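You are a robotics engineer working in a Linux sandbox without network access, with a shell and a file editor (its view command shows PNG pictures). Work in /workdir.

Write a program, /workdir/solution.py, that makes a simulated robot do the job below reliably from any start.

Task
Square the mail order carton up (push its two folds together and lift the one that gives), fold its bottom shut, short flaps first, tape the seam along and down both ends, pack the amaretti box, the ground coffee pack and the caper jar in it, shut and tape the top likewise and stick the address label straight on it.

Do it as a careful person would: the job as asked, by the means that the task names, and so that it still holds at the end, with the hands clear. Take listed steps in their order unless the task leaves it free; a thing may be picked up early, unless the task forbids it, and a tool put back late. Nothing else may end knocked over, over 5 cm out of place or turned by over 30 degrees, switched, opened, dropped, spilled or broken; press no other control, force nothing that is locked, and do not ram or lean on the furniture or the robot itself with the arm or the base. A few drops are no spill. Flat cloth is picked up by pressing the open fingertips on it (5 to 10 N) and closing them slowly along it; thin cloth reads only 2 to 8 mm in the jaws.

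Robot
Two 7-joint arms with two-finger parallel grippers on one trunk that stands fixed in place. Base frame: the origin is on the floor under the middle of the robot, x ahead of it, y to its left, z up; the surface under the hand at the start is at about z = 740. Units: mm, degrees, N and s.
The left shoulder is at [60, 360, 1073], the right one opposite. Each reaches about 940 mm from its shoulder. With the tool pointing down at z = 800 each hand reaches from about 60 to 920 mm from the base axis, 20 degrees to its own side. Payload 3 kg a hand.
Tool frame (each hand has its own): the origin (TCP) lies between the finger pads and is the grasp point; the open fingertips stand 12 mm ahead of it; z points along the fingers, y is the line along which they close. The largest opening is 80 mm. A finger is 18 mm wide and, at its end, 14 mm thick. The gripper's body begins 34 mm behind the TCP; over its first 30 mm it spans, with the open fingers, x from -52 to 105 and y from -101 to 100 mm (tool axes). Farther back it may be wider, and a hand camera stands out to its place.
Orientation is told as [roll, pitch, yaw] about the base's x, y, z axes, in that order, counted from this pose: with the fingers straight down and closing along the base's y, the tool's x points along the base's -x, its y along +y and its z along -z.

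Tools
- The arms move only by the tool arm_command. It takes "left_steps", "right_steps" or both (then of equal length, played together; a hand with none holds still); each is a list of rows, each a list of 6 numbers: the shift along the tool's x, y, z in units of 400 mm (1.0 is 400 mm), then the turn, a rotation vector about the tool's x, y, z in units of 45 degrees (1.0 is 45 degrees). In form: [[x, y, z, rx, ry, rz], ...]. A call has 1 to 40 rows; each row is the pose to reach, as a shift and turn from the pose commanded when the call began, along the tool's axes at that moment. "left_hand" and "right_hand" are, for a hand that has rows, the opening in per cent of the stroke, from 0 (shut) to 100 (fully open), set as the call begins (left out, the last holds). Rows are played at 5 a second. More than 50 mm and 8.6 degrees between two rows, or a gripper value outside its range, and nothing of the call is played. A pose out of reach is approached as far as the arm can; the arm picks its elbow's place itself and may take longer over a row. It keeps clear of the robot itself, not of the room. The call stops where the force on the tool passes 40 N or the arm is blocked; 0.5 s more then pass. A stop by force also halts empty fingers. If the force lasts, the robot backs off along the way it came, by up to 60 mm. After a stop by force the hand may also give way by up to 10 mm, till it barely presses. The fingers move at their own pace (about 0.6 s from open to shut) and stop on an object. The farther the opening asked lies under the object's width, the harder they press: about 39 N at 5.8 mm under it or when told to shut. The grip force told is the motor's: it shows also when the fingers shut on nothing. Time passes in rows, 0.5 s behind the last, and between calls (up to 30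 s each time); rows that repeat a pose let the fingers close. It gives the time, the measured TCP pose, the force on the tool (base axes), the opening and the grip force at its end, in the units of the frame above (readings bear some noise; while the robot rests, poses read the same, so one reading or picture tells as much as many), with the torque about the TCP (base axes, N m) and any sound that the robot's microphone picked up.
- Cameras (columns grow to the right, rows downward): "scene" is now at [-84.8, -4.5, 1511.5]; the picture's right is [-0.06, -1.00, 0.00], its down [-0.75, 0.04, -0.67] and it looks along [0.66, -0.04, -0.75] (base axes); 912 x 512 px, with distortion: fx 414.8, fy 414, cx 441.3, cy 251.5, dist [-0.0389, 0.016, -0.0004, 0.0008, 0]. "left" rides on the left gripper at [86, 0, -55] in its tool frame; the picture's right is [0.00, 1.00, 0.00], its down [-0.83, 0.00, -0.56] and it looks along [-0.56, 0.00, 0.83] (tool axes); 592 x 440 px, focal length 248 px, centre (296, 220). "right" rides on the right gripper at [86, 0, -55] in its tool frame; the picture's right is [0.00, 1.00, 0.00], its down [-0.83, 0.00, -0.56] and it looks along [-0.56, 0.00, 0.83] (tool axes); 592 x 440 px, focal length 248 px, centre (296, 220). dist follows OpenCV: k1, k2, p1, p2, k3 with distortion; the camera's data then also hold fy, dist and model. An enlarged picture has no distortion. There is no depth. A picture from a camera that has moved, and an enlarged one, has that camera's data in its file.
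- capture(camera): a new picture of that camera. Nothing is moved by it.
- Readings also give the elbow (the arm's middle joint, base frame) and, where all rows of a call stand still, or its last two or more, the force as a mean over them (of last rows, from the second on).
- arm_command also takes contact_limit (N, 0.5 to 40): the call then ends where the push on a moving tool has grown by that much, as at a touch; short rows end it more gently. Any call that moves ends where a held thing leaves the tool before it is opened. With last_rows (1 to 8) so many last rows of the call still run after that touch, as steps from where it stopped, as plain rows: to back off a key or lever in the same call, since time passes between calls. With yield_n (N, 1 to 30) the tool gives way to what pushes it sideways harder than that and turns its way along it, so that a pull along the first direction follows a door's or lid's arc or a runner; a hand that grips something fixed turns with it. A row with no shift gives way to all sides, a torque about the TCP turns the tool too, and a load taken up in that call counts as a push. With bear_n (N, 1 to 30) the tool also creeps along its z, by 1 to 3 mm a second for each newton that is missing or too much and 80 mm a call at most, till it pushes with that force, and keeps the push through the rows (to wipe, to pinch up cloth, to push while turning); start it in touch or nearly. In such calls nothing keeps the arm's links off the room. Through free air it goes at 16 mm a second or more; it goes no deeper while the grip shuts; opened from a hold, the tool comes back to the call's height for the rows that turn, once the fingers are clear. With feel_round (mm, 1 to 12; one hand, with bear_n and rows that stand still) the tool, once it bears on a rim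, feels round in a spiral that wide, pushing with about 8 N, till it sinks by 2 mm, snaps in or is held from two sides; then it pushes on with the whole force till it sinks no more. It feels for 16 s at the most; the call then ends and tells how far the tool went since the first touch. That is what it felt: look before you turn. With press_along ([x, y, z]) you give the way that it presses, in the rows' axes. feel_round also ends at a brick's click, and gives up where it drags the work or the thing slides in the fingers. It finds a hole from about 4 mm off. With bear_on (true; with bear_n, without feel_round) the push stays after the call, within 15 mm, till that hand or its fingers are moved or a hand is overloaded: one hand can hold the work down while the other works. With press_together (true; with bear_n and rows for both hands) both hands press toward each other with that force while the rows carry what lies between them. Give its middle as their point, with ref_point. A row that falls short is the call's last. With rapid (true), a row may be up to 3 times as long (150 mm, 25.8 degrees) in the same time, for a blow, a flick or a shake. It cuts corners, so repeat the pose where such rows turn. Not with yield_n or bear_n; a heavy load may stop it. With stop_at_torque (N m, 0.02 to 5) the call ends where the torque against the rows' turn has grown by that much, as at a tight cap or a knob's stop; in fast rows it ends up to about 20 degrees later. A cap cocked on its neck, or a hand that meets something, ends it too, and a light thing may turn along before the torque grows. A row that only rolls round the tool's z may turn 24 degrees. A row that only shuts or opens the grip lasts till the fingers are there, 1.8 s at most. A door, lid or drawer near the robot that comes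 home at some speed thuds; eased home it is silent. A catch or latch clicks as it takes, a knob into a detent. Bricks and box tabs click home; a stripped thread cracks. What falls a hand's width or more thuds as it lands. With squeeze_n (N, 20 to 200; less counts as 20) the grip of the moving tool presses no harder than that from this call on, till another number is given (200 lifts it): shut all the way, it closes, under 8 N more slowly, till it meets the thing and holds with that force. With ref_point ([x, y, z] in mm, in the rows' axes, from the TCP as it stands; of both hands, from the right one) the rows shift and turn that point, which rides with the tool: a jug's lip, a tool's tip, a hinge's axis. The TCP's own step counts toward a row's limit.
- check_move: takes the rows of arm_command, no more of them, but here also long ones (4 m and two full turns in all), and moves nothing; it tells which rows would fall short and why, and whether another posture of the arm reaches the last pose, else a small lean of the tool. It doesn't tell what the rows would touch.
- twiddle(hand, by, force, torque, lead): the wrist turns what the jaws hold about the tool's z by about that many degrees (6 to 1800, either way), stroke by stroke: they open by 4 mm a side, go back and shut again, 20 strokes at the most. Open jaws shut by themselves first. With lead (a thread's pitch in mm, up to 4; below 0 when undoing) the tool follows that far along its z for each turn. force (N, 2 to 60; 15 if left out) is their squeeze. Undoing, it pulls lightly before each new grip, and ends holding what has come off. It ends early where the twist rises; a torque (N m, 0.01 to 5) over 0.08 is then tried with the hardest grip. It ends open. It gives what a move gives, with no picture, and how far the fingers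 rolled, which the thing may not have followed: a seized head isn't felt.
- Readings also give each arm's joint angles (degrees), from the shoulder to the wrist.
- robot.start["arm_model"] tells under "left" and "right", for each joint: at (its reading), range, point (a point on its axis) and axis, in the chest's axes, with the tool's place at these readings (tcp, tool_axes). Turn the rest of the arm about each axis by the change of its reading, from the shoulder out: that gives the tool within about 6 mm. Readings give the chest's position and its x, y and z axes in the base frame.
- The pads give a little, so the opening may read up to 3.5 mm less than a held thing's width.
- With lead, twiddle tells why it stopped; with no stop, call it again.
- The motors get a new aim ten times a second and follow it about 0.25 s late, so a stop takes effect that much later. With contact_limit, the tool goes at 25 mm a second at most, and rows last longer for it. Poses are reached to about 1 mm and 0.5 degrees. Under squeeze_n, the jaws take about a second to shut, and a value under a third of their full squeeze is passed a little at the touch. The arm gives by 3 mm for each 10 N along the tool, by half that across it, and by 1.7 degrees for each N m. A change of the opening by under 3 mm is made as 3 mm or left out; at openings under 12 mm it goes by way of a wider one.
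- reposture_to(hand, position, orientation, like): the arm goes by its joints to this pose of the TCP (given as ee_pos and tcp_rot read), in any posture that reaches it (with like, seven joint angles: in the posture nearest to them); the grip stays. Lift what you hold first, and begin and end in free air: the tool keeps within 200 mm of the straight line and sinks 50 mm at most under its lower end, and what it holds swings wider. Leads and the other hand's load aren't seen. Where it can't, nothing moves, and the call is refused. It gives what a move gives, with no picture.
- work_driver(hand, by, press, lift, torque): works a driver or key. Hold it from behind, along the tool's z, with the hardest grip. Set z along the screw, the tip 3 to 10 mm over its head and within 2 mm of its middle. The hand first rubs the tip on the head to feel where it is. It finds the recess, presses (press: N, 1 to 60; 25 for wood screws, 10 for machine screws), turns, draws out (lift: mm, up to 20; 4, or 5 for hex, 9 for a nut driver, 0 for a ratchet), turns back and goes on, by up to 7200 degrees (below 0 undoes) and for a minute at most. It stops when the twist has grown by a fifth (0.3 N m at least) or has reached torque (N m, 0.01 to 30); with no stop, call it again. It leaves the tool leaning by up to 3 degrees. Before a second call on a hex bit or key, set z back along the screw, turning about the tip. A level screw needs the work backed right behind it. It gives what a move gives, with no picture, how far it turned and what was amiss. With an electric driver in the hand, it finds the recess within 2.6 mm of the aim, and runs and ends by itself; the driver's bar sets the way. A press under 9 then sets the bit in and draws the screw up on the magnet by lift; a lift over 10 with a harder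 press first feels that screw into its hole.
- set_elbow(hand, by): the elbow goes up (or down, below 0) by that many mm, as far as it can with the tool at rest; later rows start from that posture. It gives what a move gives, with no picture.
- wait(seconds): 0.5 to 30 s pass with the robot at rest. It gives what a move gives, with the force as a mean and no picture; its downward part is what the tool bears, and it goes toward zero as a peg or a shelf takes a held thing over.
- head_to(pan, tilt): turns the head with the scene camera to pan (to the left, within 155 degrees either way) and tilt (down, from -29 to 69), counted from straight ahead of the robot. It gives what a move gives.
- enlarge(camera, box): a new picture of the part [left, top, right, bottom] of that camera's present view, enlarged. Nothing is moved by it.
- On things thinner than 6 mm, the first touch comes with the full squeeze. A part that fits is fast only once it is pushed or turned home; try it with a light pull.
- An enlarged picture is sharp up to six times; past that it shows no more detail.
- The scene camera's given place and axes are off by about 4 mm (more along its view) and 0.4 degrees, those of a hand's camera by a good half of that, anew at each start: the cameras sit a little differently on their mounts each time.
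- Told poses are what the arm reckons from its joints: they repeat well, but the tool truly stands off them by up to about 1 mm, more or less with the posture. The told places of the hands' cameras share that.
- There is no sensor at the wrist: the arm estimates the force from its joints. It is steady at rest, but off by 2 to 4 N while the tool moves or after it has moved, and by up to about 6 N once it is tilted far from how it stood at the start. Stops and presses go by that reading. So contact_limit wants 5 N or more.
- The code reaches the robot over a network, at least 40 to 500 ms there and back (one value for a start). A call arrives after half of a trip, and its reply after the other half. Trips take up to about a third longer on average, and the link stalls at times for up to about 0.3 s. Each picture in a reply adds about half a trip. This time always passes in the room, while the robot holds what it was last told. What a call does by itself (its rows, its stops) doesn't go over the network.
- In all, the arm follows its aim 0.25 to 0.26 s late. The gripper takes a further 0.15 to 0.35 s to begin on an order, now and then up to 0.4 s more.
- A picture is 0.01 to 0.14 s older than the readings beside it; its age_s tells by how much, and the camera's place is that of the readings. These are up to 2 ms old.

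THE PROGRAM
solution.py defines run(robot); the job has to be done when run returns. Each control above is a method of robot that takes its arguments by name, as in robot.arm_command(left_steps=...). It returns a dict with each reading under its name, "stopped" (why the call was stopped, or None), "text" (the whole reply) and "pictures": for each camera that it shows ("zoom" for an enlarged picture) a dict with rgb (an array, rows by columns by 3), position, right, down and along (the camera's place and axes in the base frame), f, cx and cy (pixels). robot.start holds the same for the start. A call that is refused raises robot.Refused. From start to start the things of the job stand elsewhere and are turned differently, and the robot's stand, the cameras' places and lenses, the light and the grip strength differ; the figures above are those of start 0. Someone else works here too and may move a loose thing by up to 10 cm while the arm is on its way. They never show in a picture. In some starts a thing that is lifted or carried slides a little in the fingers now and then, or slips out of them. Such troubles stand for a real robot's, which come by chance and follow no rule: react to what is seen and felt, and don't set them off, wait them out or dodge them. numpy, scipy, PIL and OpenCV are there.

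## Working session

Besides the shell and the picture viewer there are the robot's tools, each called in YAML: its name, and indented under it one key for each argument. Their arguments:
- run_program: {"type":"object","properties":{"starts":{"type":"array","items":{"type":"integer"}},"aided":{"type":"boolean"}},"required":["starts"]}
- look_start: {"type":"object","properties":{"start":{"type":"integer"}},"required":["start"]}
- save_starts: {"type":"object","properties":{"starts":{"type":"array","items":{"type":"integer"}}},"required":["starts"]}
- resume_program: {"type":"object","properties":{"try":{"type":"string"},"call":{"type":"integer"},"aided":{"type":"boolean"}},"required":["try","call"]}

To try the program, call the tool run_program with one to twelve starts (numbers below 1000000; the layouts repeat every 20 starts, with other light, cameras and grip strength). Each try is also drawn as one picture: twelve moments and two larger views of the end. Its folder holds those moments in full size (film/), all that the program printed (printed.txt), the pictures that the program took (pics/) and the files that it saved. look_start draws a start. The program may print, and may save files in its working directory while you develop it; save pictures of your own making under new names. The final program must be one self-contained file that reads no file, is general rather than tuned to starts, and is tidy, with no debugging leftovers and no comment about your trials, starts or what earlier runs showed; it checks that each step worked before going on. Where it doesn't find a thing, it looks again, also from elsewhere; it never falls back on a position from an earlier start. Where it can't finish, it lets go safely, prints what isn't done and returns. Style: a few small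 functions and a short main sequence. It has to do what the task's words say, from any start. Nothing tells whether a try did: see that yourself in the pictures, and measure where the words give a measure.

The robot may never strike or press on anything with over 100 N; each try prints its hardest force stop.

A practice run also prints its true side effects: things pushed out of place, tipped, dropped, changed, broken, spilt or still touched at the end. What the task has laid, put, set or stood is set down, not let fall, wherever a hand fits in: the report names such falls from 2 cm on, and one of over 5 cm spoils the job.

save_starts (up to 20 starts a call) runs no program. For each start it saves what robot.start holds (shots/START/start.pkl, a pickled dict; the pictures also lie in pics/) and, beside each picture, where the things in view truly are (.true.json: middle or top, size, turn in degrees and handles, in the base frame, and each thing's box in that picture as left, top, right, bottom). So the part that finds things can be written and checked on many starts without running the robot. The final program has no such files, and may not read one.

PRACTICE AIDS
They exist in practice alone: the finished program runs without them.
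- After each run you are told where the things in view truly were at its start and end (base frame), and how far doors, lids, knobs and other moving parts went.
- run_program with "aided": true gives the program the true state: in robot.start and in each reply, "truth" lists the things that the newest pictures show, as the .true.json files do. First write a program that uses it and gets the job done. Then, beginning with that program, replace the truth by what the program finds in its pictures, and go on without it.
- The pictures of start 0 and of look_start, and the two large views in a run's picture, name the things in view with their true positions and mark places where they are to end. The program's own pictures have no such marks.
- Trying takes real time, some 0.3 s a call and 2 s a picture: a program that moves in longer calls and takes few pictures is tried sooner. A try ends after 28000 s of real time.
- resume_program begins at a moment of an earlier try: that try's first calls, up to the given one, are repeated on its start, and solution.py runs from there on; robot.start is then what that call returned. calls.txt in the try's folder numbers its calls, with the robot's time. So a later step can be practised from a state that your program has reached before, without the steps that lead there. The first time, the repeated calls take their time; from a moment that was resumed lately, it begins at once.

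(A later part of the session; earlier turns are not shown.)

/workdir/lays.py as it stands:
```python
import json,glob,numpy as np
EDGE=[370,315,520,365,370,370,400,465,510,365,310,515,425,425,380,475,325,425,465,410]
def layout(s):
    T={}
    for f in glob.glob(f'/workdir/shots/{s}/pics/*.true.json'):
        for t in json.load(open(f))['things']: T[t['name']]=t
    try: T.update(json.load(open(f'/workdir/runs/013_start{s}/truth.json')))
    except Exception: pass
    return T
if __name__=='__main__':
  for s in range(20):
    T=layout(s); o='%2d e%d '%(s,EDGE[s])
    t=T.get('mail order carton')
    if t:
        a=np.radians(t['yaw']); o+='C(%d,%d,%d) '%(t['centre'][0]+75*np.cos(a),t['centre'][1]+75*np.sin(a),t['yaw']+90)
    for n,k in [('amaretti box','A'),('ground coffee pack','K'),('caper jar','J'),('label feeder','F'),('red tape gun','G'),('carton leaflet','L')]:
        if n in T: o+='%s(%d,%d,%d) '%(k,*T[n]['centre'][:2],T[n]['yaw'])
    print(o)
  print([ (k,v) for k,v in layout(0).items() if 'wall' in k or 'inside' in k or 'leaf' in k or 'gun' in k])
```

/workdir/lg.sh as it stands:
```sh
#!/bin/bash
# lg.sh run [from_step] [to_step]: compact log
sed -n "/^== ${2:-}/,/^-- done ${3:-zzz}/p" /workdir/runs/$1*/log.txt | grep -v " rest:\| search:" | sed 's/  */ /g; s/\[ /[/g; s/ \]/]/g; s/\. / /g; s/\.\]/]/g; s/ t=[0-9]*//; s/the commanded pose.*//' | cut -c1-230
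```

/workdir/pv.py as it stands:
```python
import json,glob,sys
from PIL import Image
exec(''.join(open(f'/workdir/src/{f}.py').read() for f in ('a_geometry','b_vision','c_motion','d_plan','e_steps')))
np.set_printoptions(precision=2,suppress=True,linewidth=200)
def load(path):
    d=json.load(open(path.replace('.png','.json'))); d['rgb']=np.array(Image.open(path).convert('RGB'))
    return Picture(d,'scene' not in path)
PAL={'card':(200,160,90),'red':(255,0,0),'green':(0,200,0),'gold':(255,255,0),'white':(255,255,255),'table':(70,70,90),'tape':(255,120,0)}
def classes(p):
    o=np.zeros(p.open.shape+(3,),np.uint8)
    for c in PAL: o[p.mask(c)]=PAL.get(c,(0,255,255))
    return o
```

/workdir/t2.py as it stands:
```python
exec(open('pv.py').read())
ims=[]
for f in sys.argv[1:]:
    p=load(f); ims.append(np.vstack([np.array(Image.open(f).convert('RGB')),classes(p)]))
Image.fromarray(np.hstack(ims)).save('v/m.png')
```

```bash
cd /workdir && echo S0; ./lg.sh 057_start0 tape_bottom | sed '/TROUBLE/q' | sed 's/bbf=.*gun\[/gun[/' | cut -c1-150 | tail -36; echo S2;  ./lg.sh 057_start2 tape_bottom | sed '/TROUBLE/q' | sed 's/bbf=.*gun\[/gun[/' | cut -c1-150 | tail -14; grep -h "camera error" runs/057*/log.txt
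```

```text
S0
 saw tape gun (629.1 -575.1 21.4) match 0.39
[143] take_gun:961 r p[598.6 -603.5 829.7] r[0 -18 22] F[0.4 -1.2 0.7] T[31 -6 8] o52.0 g0 e1318 
[144] take_gun:962 r p[599.1 -603.5 769.4] r[0 -18 22] F[0.6 -2.5 0.4] T[36 4 21] o52.0 g0 e1281 
[145] take_gun:963 r p[598.6 -603.6 769.8] r[0 -18 22] F[0.8 -0.7 1] T[17 -3 31] o21.9 g38 e1283 
[146] picture right bbf=89 btf=1 bw=92 fbf=89 ftf=1 lbf=94 ltf=-1 lw=87 rbf=94 I[547.0, -179.0, 921.0] -171.0 
[147] run_tape:1011 r p[598.6 -603.6 829.2] r[0 -18 22] F[-0.5 -1.4 -5.1] T[7 5 0] o21.9 g39 e1318 
[148] run_tape:1012 r p[598 -603.8 1029.2] r[0 -18 22] F[1.4 -1.3 -4.4] T[1 14 6] o21.9 g39 e1381 
[149] run_tape:1013 r p[718.8 -148.4 1065.5] r[2 72 -79] F[-3.2 1 -3.8] T[14 -15 -27] o21.9 g39 e1293 
[150] picture right gun[736.0, -145.0, 1024.0] y-1 t90 h[718.0, -148.0, 1118.0]
[151] feel:1005 r p[701 -151.5 1064.8] r[1 72 -79] F[-0.9 0.7 -4.5] T[6 -12 -12] o21.9 g38 e1305 
[152] feel:1005 r p[699.7 -152.3 1065.4] r[1 72 -80] F[-1.9 1.7 -4.5] T[13 -13 -14] o21.9 g39 e1307 
[153] feel:1005 r p[698.4 -151.7 1065.5] r[2 72 -78] F[-0.6 1.3 -5] T[12 -28 -18] o21.9 g39 e1307 
[154] feel:1005 r p[697.2 -152.4 1065.7] r[3 72 -77] F[0.7 1.1 -4.6] T[22 -40 -27] o21.9 g38 e1309 
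[155] feel:1005 r p[695.8 -152.5 1065.2] r[4 72 -77] F[2.7 1.8 -5.9] T[55 -94 -31] o21.9 g38 e1311 
[156] run_tape:1016 r p[648.1 -160.2 1133] r[31 69 -52] F[-2.1 3 -4.5] T[6 2 -20] o21.9 g38 e1358 
[157] feel:1005 r p[646.9 -161 1132.2] r[31 69 -52] F[-3 1.4 -5.9] T[24 8 -34] o21.9 g38 e1359 
[158] feel:1005 r p[646.8 -160.7 1130.2] r[30 69 -52] F[-1.9 1.4 -4.1] T[5 3 -19] o21.9 g39 e1358 
[159] feel:1005 r p[647.3 -160.5 1129.3] r[30 69 -52] F[-0.9 1.6 -4.9] T[22 5 -7] o21.9 g38 e1358 
[160] feel:1005 r p[647.5 -160.2 1128.2] r[31 69 -52] F[-0.9 1.5 -4.6] T[14 -9 -5] o21.9 g39 e1358 
[161] feel:1005 r p[647.2 -160.2 1126.9] r[31 69 -51] F[-0.5 0.4 -2.2] T[28 9 2] o21.9 g38 e1358 
[162] feel:1005 r p[648.1 -160.3 1126.5] r[30 70 -52] F[-1.6 0.8 1.2] T[19 8 -5] o21.9 g39 e1357 
[163] feel:1005 r p[647.9 -160.3 1126.2] r[31 69 -51] F[-1.5 0.9 4.9] T[18 11 -2] o21.9 g38 e1357 
[164] run_tape:1018 r p[615.9 -165.6 1126.5] r[32 69 -50] F[-0.3 2 6.2] T[18 -16 -15] o21.9 g38 e1371 
[165] run_tape:1019 l p[472.8 -190.7 968.8] r[0 0 10] F[0.6 0 -0.3] T[-28 -10 -7] o32.6 g0 e1255 
[166] run_tape:1020 l p[445.3 -23.1 1028.2] r[0 0 10] F[2.5 -0.7 -0.3] T[-12 37 -2] o79.7 g0 e1355 
[167] run_tape:1021 r p[453.5 -193.9 1125.3] r[43 66 -40] F[-0.3 2.3 8.6] T[7 -52 -13] o21.9 g39 e1399 
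[168] run_tape:1022 l p[557.2 -85.5 989.8] r[0 -40 -80] F[3.3 0.6 0] T[-38 12 -29] o79.7 g0 e1339 
[169] run_tape:1023 l p[561.6 -115.6 954.2] r[0 -40 -80] F[2.2 0.3 -0.5] T[-17 4 -27] o79.7 g0 e1312 
[170] run_tape:1024 l p[562.1 -115.4 943.1] r[0 -40 -80] F[-0.4 0.3 11.8] T[-40 -6 -24] o79.4 g0 e1308 
[171] run_tape:1025 r p[425.4 -198.8 1123.8] r[38 67 -44] F[-1 1.6 -4.2] T[11 -7 -15] o21.9 g39 e1395 
[172] tape_seam:1057 r p[424.2 -349.9 1245.5] r[39 67 -44] F[-2.7 1.7 -5.3] T[7 9 -34] o21.9 g39 e1397 
[173] return_gun:969 r p[599 -604.3 800.8] r[0 -18 22] F[-0.1 -1 -5.3] T[7 8 7] o21.9 g39 e1302 
[174] return_gun:970 r p[599.5 -604.9 770.7] r[0 -18 21] F[2 -1.8 -4.6] T[6 25 12] o21.9 g39 e1283 
[175] return_gun:971 r p[599.8 -604.5 771.7] r[0 -18 21] F[-0.2 -2 1] T[34 -9 13] o52.0 g0 e1282 
[176] return_gun:972 r p[599.5 -605.1 830.9] r[0 -18 21] F[0.2 -2.2 -0.8] T[29 -9 6] o52.0 g0 e1318 
!! TROUBLE <run_path>.Trouble: the arm was stopped: stopped in row 13 (right hand): the force on the tool passed its limit at 47 N (the readings are f
S2
== tape_bottom
[134] picture right bbf=43 btf=1 bw=92 fbf=42 ftf=0 lbf=91 ltf=-1 lw=87 rbf=89 rw=87 C[620.5 -116.5 871] yaw 3.3 
 saw carton (621.0 -115.8 3.7) [87.8 91.8 45.4] match 0.96
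[136] hold_long_flaps:979 l p[551.3 -121.2 1012.1] r[0 0 4] F[-0.9 0.1 0.7] T[6 -6 -9] o80.0 g0 e1292 
[137] hold_long_flaps:980 l p[550.8 -121.5 983.3] r[0 0 4] F[-0.3 -0.6 2.4] T[14 9 -6] o80.0 g0 e1286 
[138] hold_long_flaps:983 l p[550.9 -121.7 980] r[0 0 4] F[-0.3 -0.7 2.8] T[23 19 3] o54.3 g1 e1285 
[139] hold_long_flaps:983 l p[551.2 -121.4 973.5] r[0 0 4] F[-1.2 -1 5.8] T[21 11 0] o50.7 g0 e1283 
[140] hold_long_flaps:983 l p[551.8 -121.4 965.6] r[0 0 4] F[0.3 -0.5 6.7] T[14 6 4] o41.3 g0 e1280 
[141] hold_long_flaps:983 l p[552 -121.6 955.9] r[0 0 4] F[0.5 -0.1 8.2] T[23 13 1] o35.0 g0 e1278 
[142] hold_long_flaps:983 l p[551.7 -121.9 942.6] r[0 0 4] F[0.1 -0.7 9.8] T[15 3 2] o33.3 g0 e1273 
[143] hold_long_flaps:984 r p[660.9 -282.8 1116.5] r[0 0 94] F[1.7 -1.2 0.9] T[-6 26 7] o79.7 g0 e1373 
[144] picture right bbf=89 btf=1 bw=92 fbf=89 ftf=1 lbf=91 ltf=-1 lw=87 I[624.0, -117.0, 921.0] -176.0 
 held at (617.0 -116.0 3.7) match 0.92
!! TROUBLE <run_path>.OutOfReach: a pose is out of reach
camera error [-3.5 -1.3  0. ] front 374.0 spot Place(x=545, y=-180, yaw=np.float64(9.444444444444445))
camera error [-3.  -1.1  0. ] front 322.0 spot Place(x=485, y=-235, yaw=np.float64(10.0))
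camera error [ 1.8 -4.8  0. ] front 522.0 spot Place(x=620, y=-115, yaw=np.float64(1.1111111111111112))
camera error [ 2.1 -1.8  0. ] front 370.0 spot Place(x=535, y=-185, yaw=np.float64(10.0))
```

```bash
cd /workdir && ./lg.sh 057_start0 tape_bottom | sed -n 2,3p | cut -c1-170; echo S3; ./lg.sh 057_start3 tape_bottom | sed '/TROUBLE/q' | sed 's/bbf=.*gun\[/gun[/' | cut -c1-150 | grep -v "hold_long\|return_gun\|take_gun"; ./lg.sh 057_start3 tape_bottom | grep share | tr '\n' ' '
```

```text
[130] picture right bbf=42 btf=0 bw=92 fbf=42 ftf=1 lbf=99 lw=87 rbf=99 rw=87 C[543.5 -179.5 871] yaw 9.5 
 saw carton (542.5 -178.8 9.4) [87.3 97.8 44.7] match 0.97
S3
== tape_bottom
[139] picture right bbf=44 btf=0 bw=92 fbf=43 ftf=1 lbf=96 ltf=-1 lw=87 rbf=96 rw=87 C[538 -179 871] yaw 10.8 
 saw carton (539.8 -176.2 10.9) [87.5 94.2 45.4] match 0.97
[149] picture right bbf=88 btf=1 bw=92 fbf=88 ftf=1 lbf=94 ltf=-1 lw=87 I[541.0, -178.0, 921.0] -169.0 
 held at (535.8 -174.2 10.9) match 0.90
[151] picture right bbf=89 btf=0 bw=92 fbf=89 ftf=1 lbf=94 ltf=-1 lw=87 I[541.0, -178.0, 921.0] -169.0 
 saw tape gun (771.1 -619.3 -4.5) err 0.1 0.7 -0.5 match 0.44
[155] picture right bbf=89 btf=0 bw=92 fbf=89 ftf=1 lbf=94 ltf=-1 lw=87 I[541.0, -178.0, 921.0] -169.0 
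[156] run_tape:1011 r p[729.8 -630.6 828.3] r[0 -18 -4] F[1.2 -1.4 -4.4] T[15 27 -7] o22.1 g26 e1247 
[157] run_tape:1012 r p[729.8 -630.5 1028.7] r[0 -18 -4] F[0.5 -2.4 -4.9] T[22 23 1] o22.1 g25 e1322 
[158] run_tape:1013 r p[716.3 -141.7 1065.3] r[1 72 -78] F[-3.8 -6.4 -5.1] T[33 -14 -34] o22.1 g26 e1291 
[159] picture right gun[733.0, -139.0, 1025.0] y23 t90 h[716.0, -142.0, 1118.0]
[160] feel:1005 r p[697.9 -145.5 1065.4] r[0 72 -79] F[-4.3 -4.4 -4.7] T[30 -19 -34] o22.1 g25 e1305 
[161] feel:1005 r p[696.8 -145.5 1066] r[0 72 -79] F[-4.2 -4.4 -4.5] T[35 -15 -36] o22.1 g25 e1305 
[162] feel:1005 r p[695.2 -145.9 1065.6] r[0 72 -79] F[-4 -4.5 -4.2] T[32 -14 -36] o22.1 g25 e1307 
[163] feel:1005 r p[693.5 -145.6 1064.9] r[1 72 -79] F[-4.8 -4.6 -4.5] T[35 -24 -49] o22.1 g26 e1308 
[164] feel:1005 r p[692.8 -146 1065.3] r[2 72 -78] F[-3.6 -4.2 -5] T[34 -42 -54] o22.1 g25 e1309 
[165] feel:1005 r p[691.3 -146.5 1065.7] r[3 72 -76] F[-3 -4.5 -4.4] T[41 -60 -57] o22.1 g25 e1310 
[166] feel:1005 r p[690.6 -146.9 1065.3] r[3 72 -76] F[-1 -3.8 -4.9] T[40 -84 -56] o22.1 g26 e1312 
[167] feel:1005 r p[689.2 -147.3 1066] r[4 72 -76] F[-0.8 -4 -5.1] T[43 -91 -57] o22.1 g26 e1312 
[168] run_tape:1016 r p[641.8 -155.9 1133.3] r[29 70 -51] F[-3.3 -5.7 -3.9] T[31 -10 -41] o22.1 g25 e1358 
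[169] feel:1005 r p[640.3 -156.5 1132] r[30 70 -51] F[-3.7 -6 -4] T[31 -6 -41] o22.1 g25 e1358 
[170] feel:1005 r p[640.1 -155.9 1131.1] r[30 70 -51] F[-3.8 -5.9 -3.8] T[26 -8 -39] o22.1 g26 e1358 
[171] feel:1005 r p[641 -156.1 1129.3] r[30 70 -51] F[-3.6 -5.8 -3.8] T[16 -16 -38] o22.1 g25 e1358 
[172] feel:1005 r p[640.9 -155.8 1127.6] r[30 70 -51] F[-3.8 -5.7 -4.1] T[17 -13 -37] o22.1 g26 e1358 
[173] feel:1005 r p[641.1 -155.7 1126.8] r[30 70 -51] F[-3.9 -5.5 -3.1] T[14 -17 -40] o22.1 g26 e1358 
[174] feel:1005 r p[641.3 -155.6 1126.1] r[30 70 -51] F[-3.8 -5.5 -0.7] T[16 -17 -33] o22.1 g26 e1357 
[175] feel:1005 r p[641.9 -155.7 1125.8] r[29 70 -51] F[-4.5 -5.7 3.8] T[14 -7 -42] o22.1 g26 e1357 
[176] feel:1005 r p[641.6 -155.7 1125.8] r[30 70 -51] F[-4.7 -5.8 7.2] T[14 -6 -44] o22.1 g26 e1357 
[177] run_tape:1018 r p[610.4 -161.9 1125.7] r[31 69 -49] F[-2.2 -3.7 5.5] T[42 -32 -30] o22.1 g25 e1371 
[178] run_tape:1019 l p[470.9 -189.9 967.8] r[0 0 11] F[0.5 0.2 1.2] T[1 27 5] o32.1 g0 e1266 
[179] run_tape:1020 l p[439.5 -22.7 1027.6] r[0 0 11] F[-0.1 -0.6 1.5] T[-2 8 6] o80.0 g0 e1372 
[180] run_tape:1021 r p[447.5 -193.9 1125] r[43 66 -39] F[-2.9 -5 7.6] T[22 -39 -34] o22.1 g25 e1399 
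[181] run_tape:1022 l p[553 -83.4 989.9] r[0 -40 -79] F[1.3 0.1 0.5] T[12 29 -8] o80.0 g0 e1344 
[182] run_tape:1023 l p[558.6 -112.8 954.8] r[0 -40 -79] F[1.2 -0.9 0.8] T[15 36 11] o80.0 g0 e1315 
[183] run_tape:1024 l p[558.2 -112.6 943.4] r[0 -40 -79] F[0.7 -0.5 12.5] T[8 49 -2] o79.8 g0 e1311 
[184] run_tape:1025 r p[330.1 -215.9 1062] r[70 46 -15] F[-5 -7.3 -4.1] T[25 42 -25] o22.7 g26 e1372 
[185] run_tape:1025 r p[324.7 -216.9 1031.7] r[72 44 -15] F[-5.2 -6.4 -4.9] T[14 24 -26] o22.3 g26 e1380 
[186] run_tape:1027 r p[375.4 -207.2 1060] r[54 62 -28] F[-12.9 -7.2 7.3] T[-4 75 -36] o22.9 g26 e1393 
[187] run_tape:1028 r p[357.5 -210.5 1057.2] r[55 60 -28] F[-2.7 -5.9 -5.1] T[35 9 -29] o22.3 g26 e1388 
[188] run_tape:1029 r p[347.7 -280.9 1076.7] r[55 60 -28] F[-5 -5.5 -4.3] T[33 9 -51] o22.3 g26 e1385 
[189] run_tape:1030 l p[558.3 -92.5 967.4] r[0 -40 -79] F[1.2 -0.2 -0.1] T[5 46 1] o80.0 g0 e1327 
[190] run_tape:1031 r p[347.6 -430.6 1136.9] r[55 60 -28] F[-3.6 -6.1 -2.8] T[8 6 -26] o22.1 g25 e1394 
[198] picture right bbf=90 btf=0 bw=92 fbf=90 ftf=1 lbf=90 lw=87 rbf=90 rw=87 C[540.5 -176 871] yaw 11.9 
 saw carton (541.8 -173.8 12.1) [87.2 88.7 87.5] match 0.98
[199] is_taped:1040 r p[434.1 -196.4 1077] r[0 0 12] F[1.7 -1.5 -1.2] T[32 15 11] o52.1 g0 e1394 
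[200] picture right bbf=90 btf=0 bw=92 fbf=90 ftf=1 lbf=90 lw=87 rbf=90 rtf=0 rw=87 C[540.5 -176 871] yaw 11.9 
 share tape 1.00
 share tape 1.00
[201] is_taped:1040 r p[649.4 -149.7 1077.9] r[0 0 -168] F[2 0.3 -1.3] T[-4 7 -15] o52.1 g0 e1362 
[202] picture right bbf=90 btf=0 bw=92 fbf=90 ftf=1 lbf=90 ltf=-1 lw=87 rw=87 C[540.5 -176 871] yaw 11.9 
 share tape 0.34
 share tape 1.00
!! TROUBLE <run_path>.Trouble: the tape does not cover the seam and both ends
 share tape 1.00  share tape 1.00  share tape 0.34  share tape 1.00  share tape 1.00  share tape 1.00  share tape 0.34  share tape 1.00  share tape 1.00  share tape 1.00  share tape 0.39  share tape 1.00 
```

```bash
cd /workdir && python3 t2.py runs/057_start3/p198_right.png runs/057_start3/p200_right.png runs/057_start3/p202_right.png
```

```text
(no output)
```

View /workdir/v/m.png

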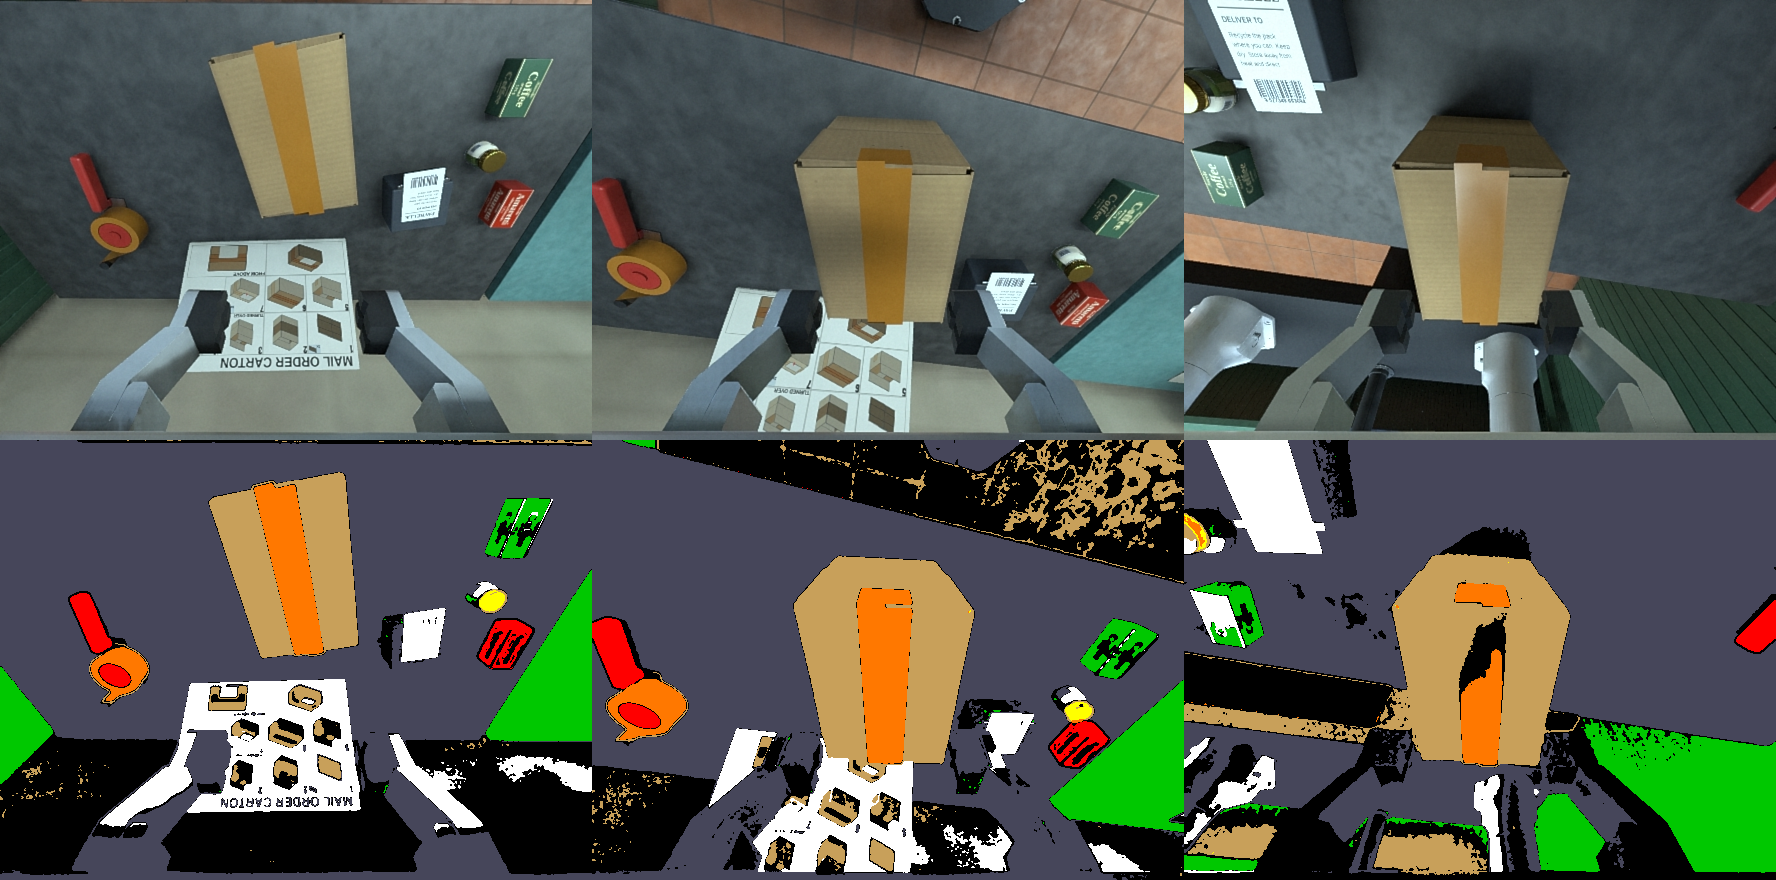

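```bash
cd /workdir; cat tplan.py | head -40; python3 - <<'E'
import json,glob,numpy as np
for s in range(20):
    T={}
    for f in glob.glob(f'/workdir/shots/{s}/pics/*.true.json'):
        d=json.load(open(f)); d=d if isinstance(d,list) else d.get('things',d)
        for t in d: T[t['name']]=t
    o=[]
    for n,sh in (('amaretti box',360),('ground coffee pack',360),('caper jar',360),('address label',-360),('red tape gun',-360)):
        t=T.get(n)
        o.append('%s(%d,%d,%d) %d'%(n[:3],*t['centre'][:2],t['yaw'],np.hypot(t['centre'][0]-60,t['centre'][1]-sh)) if t else n[:3]+' ?')
    print(s,' '.join(o))
E
```

```text
import time
exec(''.join(open(f'/workdir/src/{f}.py').read() for f in ('a_geometry','b_vision','c_motion','d_plan','e_steps')))
from lays import *
def bench_of(s):
    T=layout(s); P=lambda n,d=0: Place(*T[n]['centre'][:2],T[n]['yaw']+d)
    c=P('mail order carton').moved(75,0,180) if 'mail order carton' in T else Place(572,-210,33)
    leaf=P('carton leaflet').world(block(np.arange(-210,211,20),[-96],[0])) if 'carton leaflet' in T else block([EDGE[s]+400],range(-500,0,20),[740])
    g=P('red tape gun') if 'red tape gun' in T else Place(c.x+60,c.y-370,10)
    return Bench(EDGE[s],EDGE[s]*0+400 if s!=1 else 318,leaf,c,g,P('address label',90),{n:Place(*P(n).xy,wrap(P(n).yaw,180)) for n in GOODS})
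if __name__=='__main__':
  for s in range(20):
    t0=time.time(); b=bench_of(s); b.spot=choose_spot(b); f=choose_flat_place(b)
    fixed=np.concatenate([b.feeder_points(),b.gun_points(),b.leaflet])
    zones=opening_zones(b.carton,f); gaps=[int(gap(fixed,*z)) for z in zones]
    zones+=[(b.carton,(-188,188),(-134,134))]+[(place,(-190,190),(-125,125)) for place in between(f,b.spot.moved(yaw=90),4)]
    o=''; un=list(GOODS)
    while w:=[n for n in un if min(gap(good_points(n,b.goods[n]),*z) for z in zones)<6 or choose_grasp(b,n,True)[1]<6]:
        n=max(w,key=lambda n:choose_grasp(b,n,False)[1]); g,r=choose_grasp(b,n,False); p=choose_parking(b,n,zones)
        o+=' %s r%d s%d->(%d,%d,%d)'%(n[0],r,distance(g.xy,b.goods[n].xy),p.x,p.y,p.yaw); b.goods[n]=p; un.remove(n)
    print(s,'spot',b.spot.xy,'flat (%d,%d,%d)->(%d,%d,%d)'%(b.carton.x,b.carton.y,b.carton.yaw,f.x,f.y,f.yaw),min(gaps[:4]),min(gaps[4:]),'reach',int(spare_reach(f,205,0)),int(spare_reach(f,0,0)),o,[int(choose_grasp(b,n,True)[1]) for n in GOODS],'%.1fs'%(time.time()-t0))
0 ama(455,7,80) 529 gro(563,95,-106) 568 cap(456,168,99) 440 add(725,44,-100) 778 red(632,-575,22) 611
1 ama(505,84,-91) 523 gro(533,-123,-57) 676 cap(715,-117,78) 810 add(597,54,-104) 678 red ?
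2 ama(608,103,94) 605 gro(705,99,-86) 695 cap(637,291,78) 581 add(803,166,-92) 910 red ?
3 ama(442,70,-83) 479 gro(538,68,-64) 560 cap(614,214,-123) 572 add(682,86,-79) 765 red ?
4 ama(522,114,-90) 523 gro(555,-15,18) 621 cap(601,180,131) 570 add(675,28,-112) 727 red(611,-570,28) 589
5 ama(514,325,129) 455 gro(455,86,-166) 480 cap(554,96,-23) 560 add(693,202,-103) 846 red ?
6 ama(522,37,-124) 563 gro(553,217,-10) 513 cap(698,210,-43) 655 add(755,39,-96) 801 red ?
7 ama(533,12,-36) 587 gro(675,82,-115) 674 cap(771,145,-119) 742 add(791,-21,-81) 805 red ?
8 ama(659,48,-64) 675 gro(708,192,-97) 669 cap(599,250,-39) 550 add(829,116,-104) 904 red ?
9 ama(468,77,88) 496 gro(444,243,-133) 401 cap(576,191,104) 542 add(665,150,-90) 791 red ?
10 ama(415,194,180) 391 gro(561,309,-104) 503 cap(517,158,-14) 499 add(673,139,-57) 790 red ?
11 ama(632,7,84) 672 gro(734,-74,-1) 801 cap(759,24,147) 775 add(896,-59,-88) 888 red ?
12 ama(489,8,-25) 554 gro(653,-42,-174) 716 cap(524,216,-8) 485 add(792,17,-113) 823 red(615,-594,17) 602
13 ama(487,154,-95) 474 gro(496,27,-168) 548 cap(575,182,153) 544 add(751,91,-107) 825 red(608,-618,9) 605
14 ama(418,40,-80) 480 gro(526,114,87) 526 cap(555,215,151) 515 add(638,88,-90) 731 red ?
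15 ama(532,176,-118) 506 gro(687,156,-42) 659 cap(663,-14,-112) 709 add(787,11,-83) 816 red ?
16 ama(386,125,-93) 401 gro(515,138,112) 506 cap(569,9,91) 618 add(640,144,-110) 768 red(565,-654,14) 584
17 ama(486,65,100) 518 gro(514,263,57) 464 cap(637,212,-33) 595 add(602,64,-120) 688 red(628,-569,32) 605
18 ama(526,67,131) 550 gro(649,-14,-108) 697 cap(718,186,-45) 680 add(789,-13,-65) 807 red(696,-632,0) 691
19 ama(503,119,-88) 504 gro(558,-7,-70) 618 cap(537,237,99) 492 add(733,-4,-110) 761 red ?
```

```bash
cd /workdir && ./lg.sh 057_start3 make_room | sed '/TROUBLE/q' | sed 's/bbf=.*//' | cut -c1-140 | tail -9; python3 - <<'E'
import json
T=json.load(open('/workdir/runs/057_start3/truth.json'))
print([(k,v['ground coffee pack']['centre'],v['ground coffee pack']['yaw']) for k,v in T.items() if 'ground coffee pack' in v and int(k)<45])
E
for s in 0 2 3; do ./lg.sh 057_start$s make_room make_room | grep -E "saw flat|slide_flat_carton.*r\[" | cut -c1-100 | tail -7; echo; done; grep -h -- "-- done" runs/057_start0/log.txt | tr '\n' ' '
```

```text
 saw flat carton (560.1 -200.3 112.4) err -0.2 1.8 -0.6 match 0.98
[16] picture left 
 saw ground coffee pack (540.2 69.6 -65.7) err 2.2 1.6 -1.7 match 0.92
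[17] pick_good:681 l p[540.4 69.4 863.9] r[0 0 -66] F[0.3 0.3 0.5] T[-16 11 18] o64.0 g0 e1339 
[18] picture left 
[19] pick_good:686 l p[542.6 61.8 831.7] r[0 0 -64] F[0.8 0.6 1.6] T[-10 18 21] o64.0 g0 e1321 
[20] pick_good:687 l p[541.8 61.3 789.7] r[0 0 -64] F[0.7 0.5 1.3] T[-19 32 15] o64.0 g0 e1301 
[21] pick_good:688 l p[541.9 61.3 789.2] r[0 0 -64] F[0.9 0.4 1.6] T[-14 37 19] o0.0 g0 e1300 
!! TROUBLE <run_path>.Trouble: the fingers missed the ground coffee pack
[('1', [538.0, 68.0, 762.0], -64.0), ('3', [538.0, 68.0, 762.0], -64.0), ('5', [538.0, 68.0, 762.0], -64.0), ('7', [538.0, 68.0, 762.0], -64.0), ('9', [538.0, 68.0, 762.0], -64.0), ('11', [538.0, 68.0, 762.0], -64.0), ('13', [538.0, 68.0, 762.0], -64.0), ('16', [538.0, 68.0, 762.0], -64.0), ('18', [538.0, 68.0, 762.0], -64.0), ('22', [511.0, 163.0, 762.0], -64.0), ('30', [511.0, 163.0, 762.0], -64.0), ('33', [511.0, 163.0, 762.0], -64.0), ('35', [511.0, 163.0, 762.0], -64.0)]
[45] slide_flat_carton:744 r p[544.1 -231.2 841.1] r[0 0 90] F[1.1 -1.1 -1.8] T[38 28 -11] o80.1 g0 
 saw flat carton (548.2 -213.4 75.6) err -0.4 0.1 0.6 match 0.98
[48] slide_flat_carton:739 r p[543.3 -231.9 779.6] r[0 0 76] F[-0.4 -2.2 -0.8] T[22 -13 -2] o80.1 g0
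[49] slide_flat_carton:740 r p[543.7 -232.3 765] r[0 0 76] F[2 -0.9 0] T[20 11 3] o80.1 g0 e1311 
[50] slide_flat_carton:743 r p[546.6 -231 764.8] r[0 0 90] F[-1.4 -5.2 8.1] T[31 0 -16] o80.1 g0 e13
[51] slide_flat_carton:744 r p[544.8 -229.9 841] r[0 0 90] F[0.7 -1.1 0.2] T[26 0 -19] o80.1 g0 e134
 saw flat carton (544.1 -214.4 86.8) err -2.0 -0.5 -0.2 match 0.98

 saw flat carton (673.7 -243.3 71.7) err 1.1 0.6 0.7 match 0.98
 saw flat carton (672.9 -244.3 71.8) err 0.3 -0.3 0.8 match 0.98
[42] slide_flat_carton:739 r p[666.8 -263.2 779.6] r[0 0 72] F[1.1 0.2 1.3] T[-2 23 6] o80.0 g0 e127
[43] slide_flat_carton:740 r p[667 -263 764.5] r[0 0 72] F[0.7 0 1.9] T[-5 15 -1] o80.0 g0 e1262 
[44] slide_flat_carton:743 r p[636.2 -232 764.7] r[0 0 90] F[-1.9 -3.2 10.8] T[-13 15 2] o80.0 g0 e1
[45] slide_flat_carton:744 r p[634.8 -230.3 839.1] r[0 0 90] F[2.4 0.1 -0.7] T[-10 34 3] o80.0 g0 e1
 saw flat carton (642.0 -217.0 84.0) err -0.1 -0.4 0.0 match 0.97

 saw flat carton (560.1 -200.3 112.4) err -0.2 1.8 -0.6 match 0.98
 saw flat carton (560.5 -200.5 112.1) err 0.2 1.6 -0.9 match 0.98
 saw flat carton (560.4 -200.3 112.4) err 0.1 1.7 -0.6 match 0.98
 saw flat carton (559.7 -199.4 112.4) err -0.6 2.6 -0.6 match 0.98

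-- done make_room at call 53 -- done open_carton at call 67 -- done stand_carton_up at call 80 -- done square_carton at call 95 -- done turn_carton_to_spot at call 108 -- done fold_short_bottom_flaps at call 118 -- done fold_long_bottom_flaps at call 128 
```

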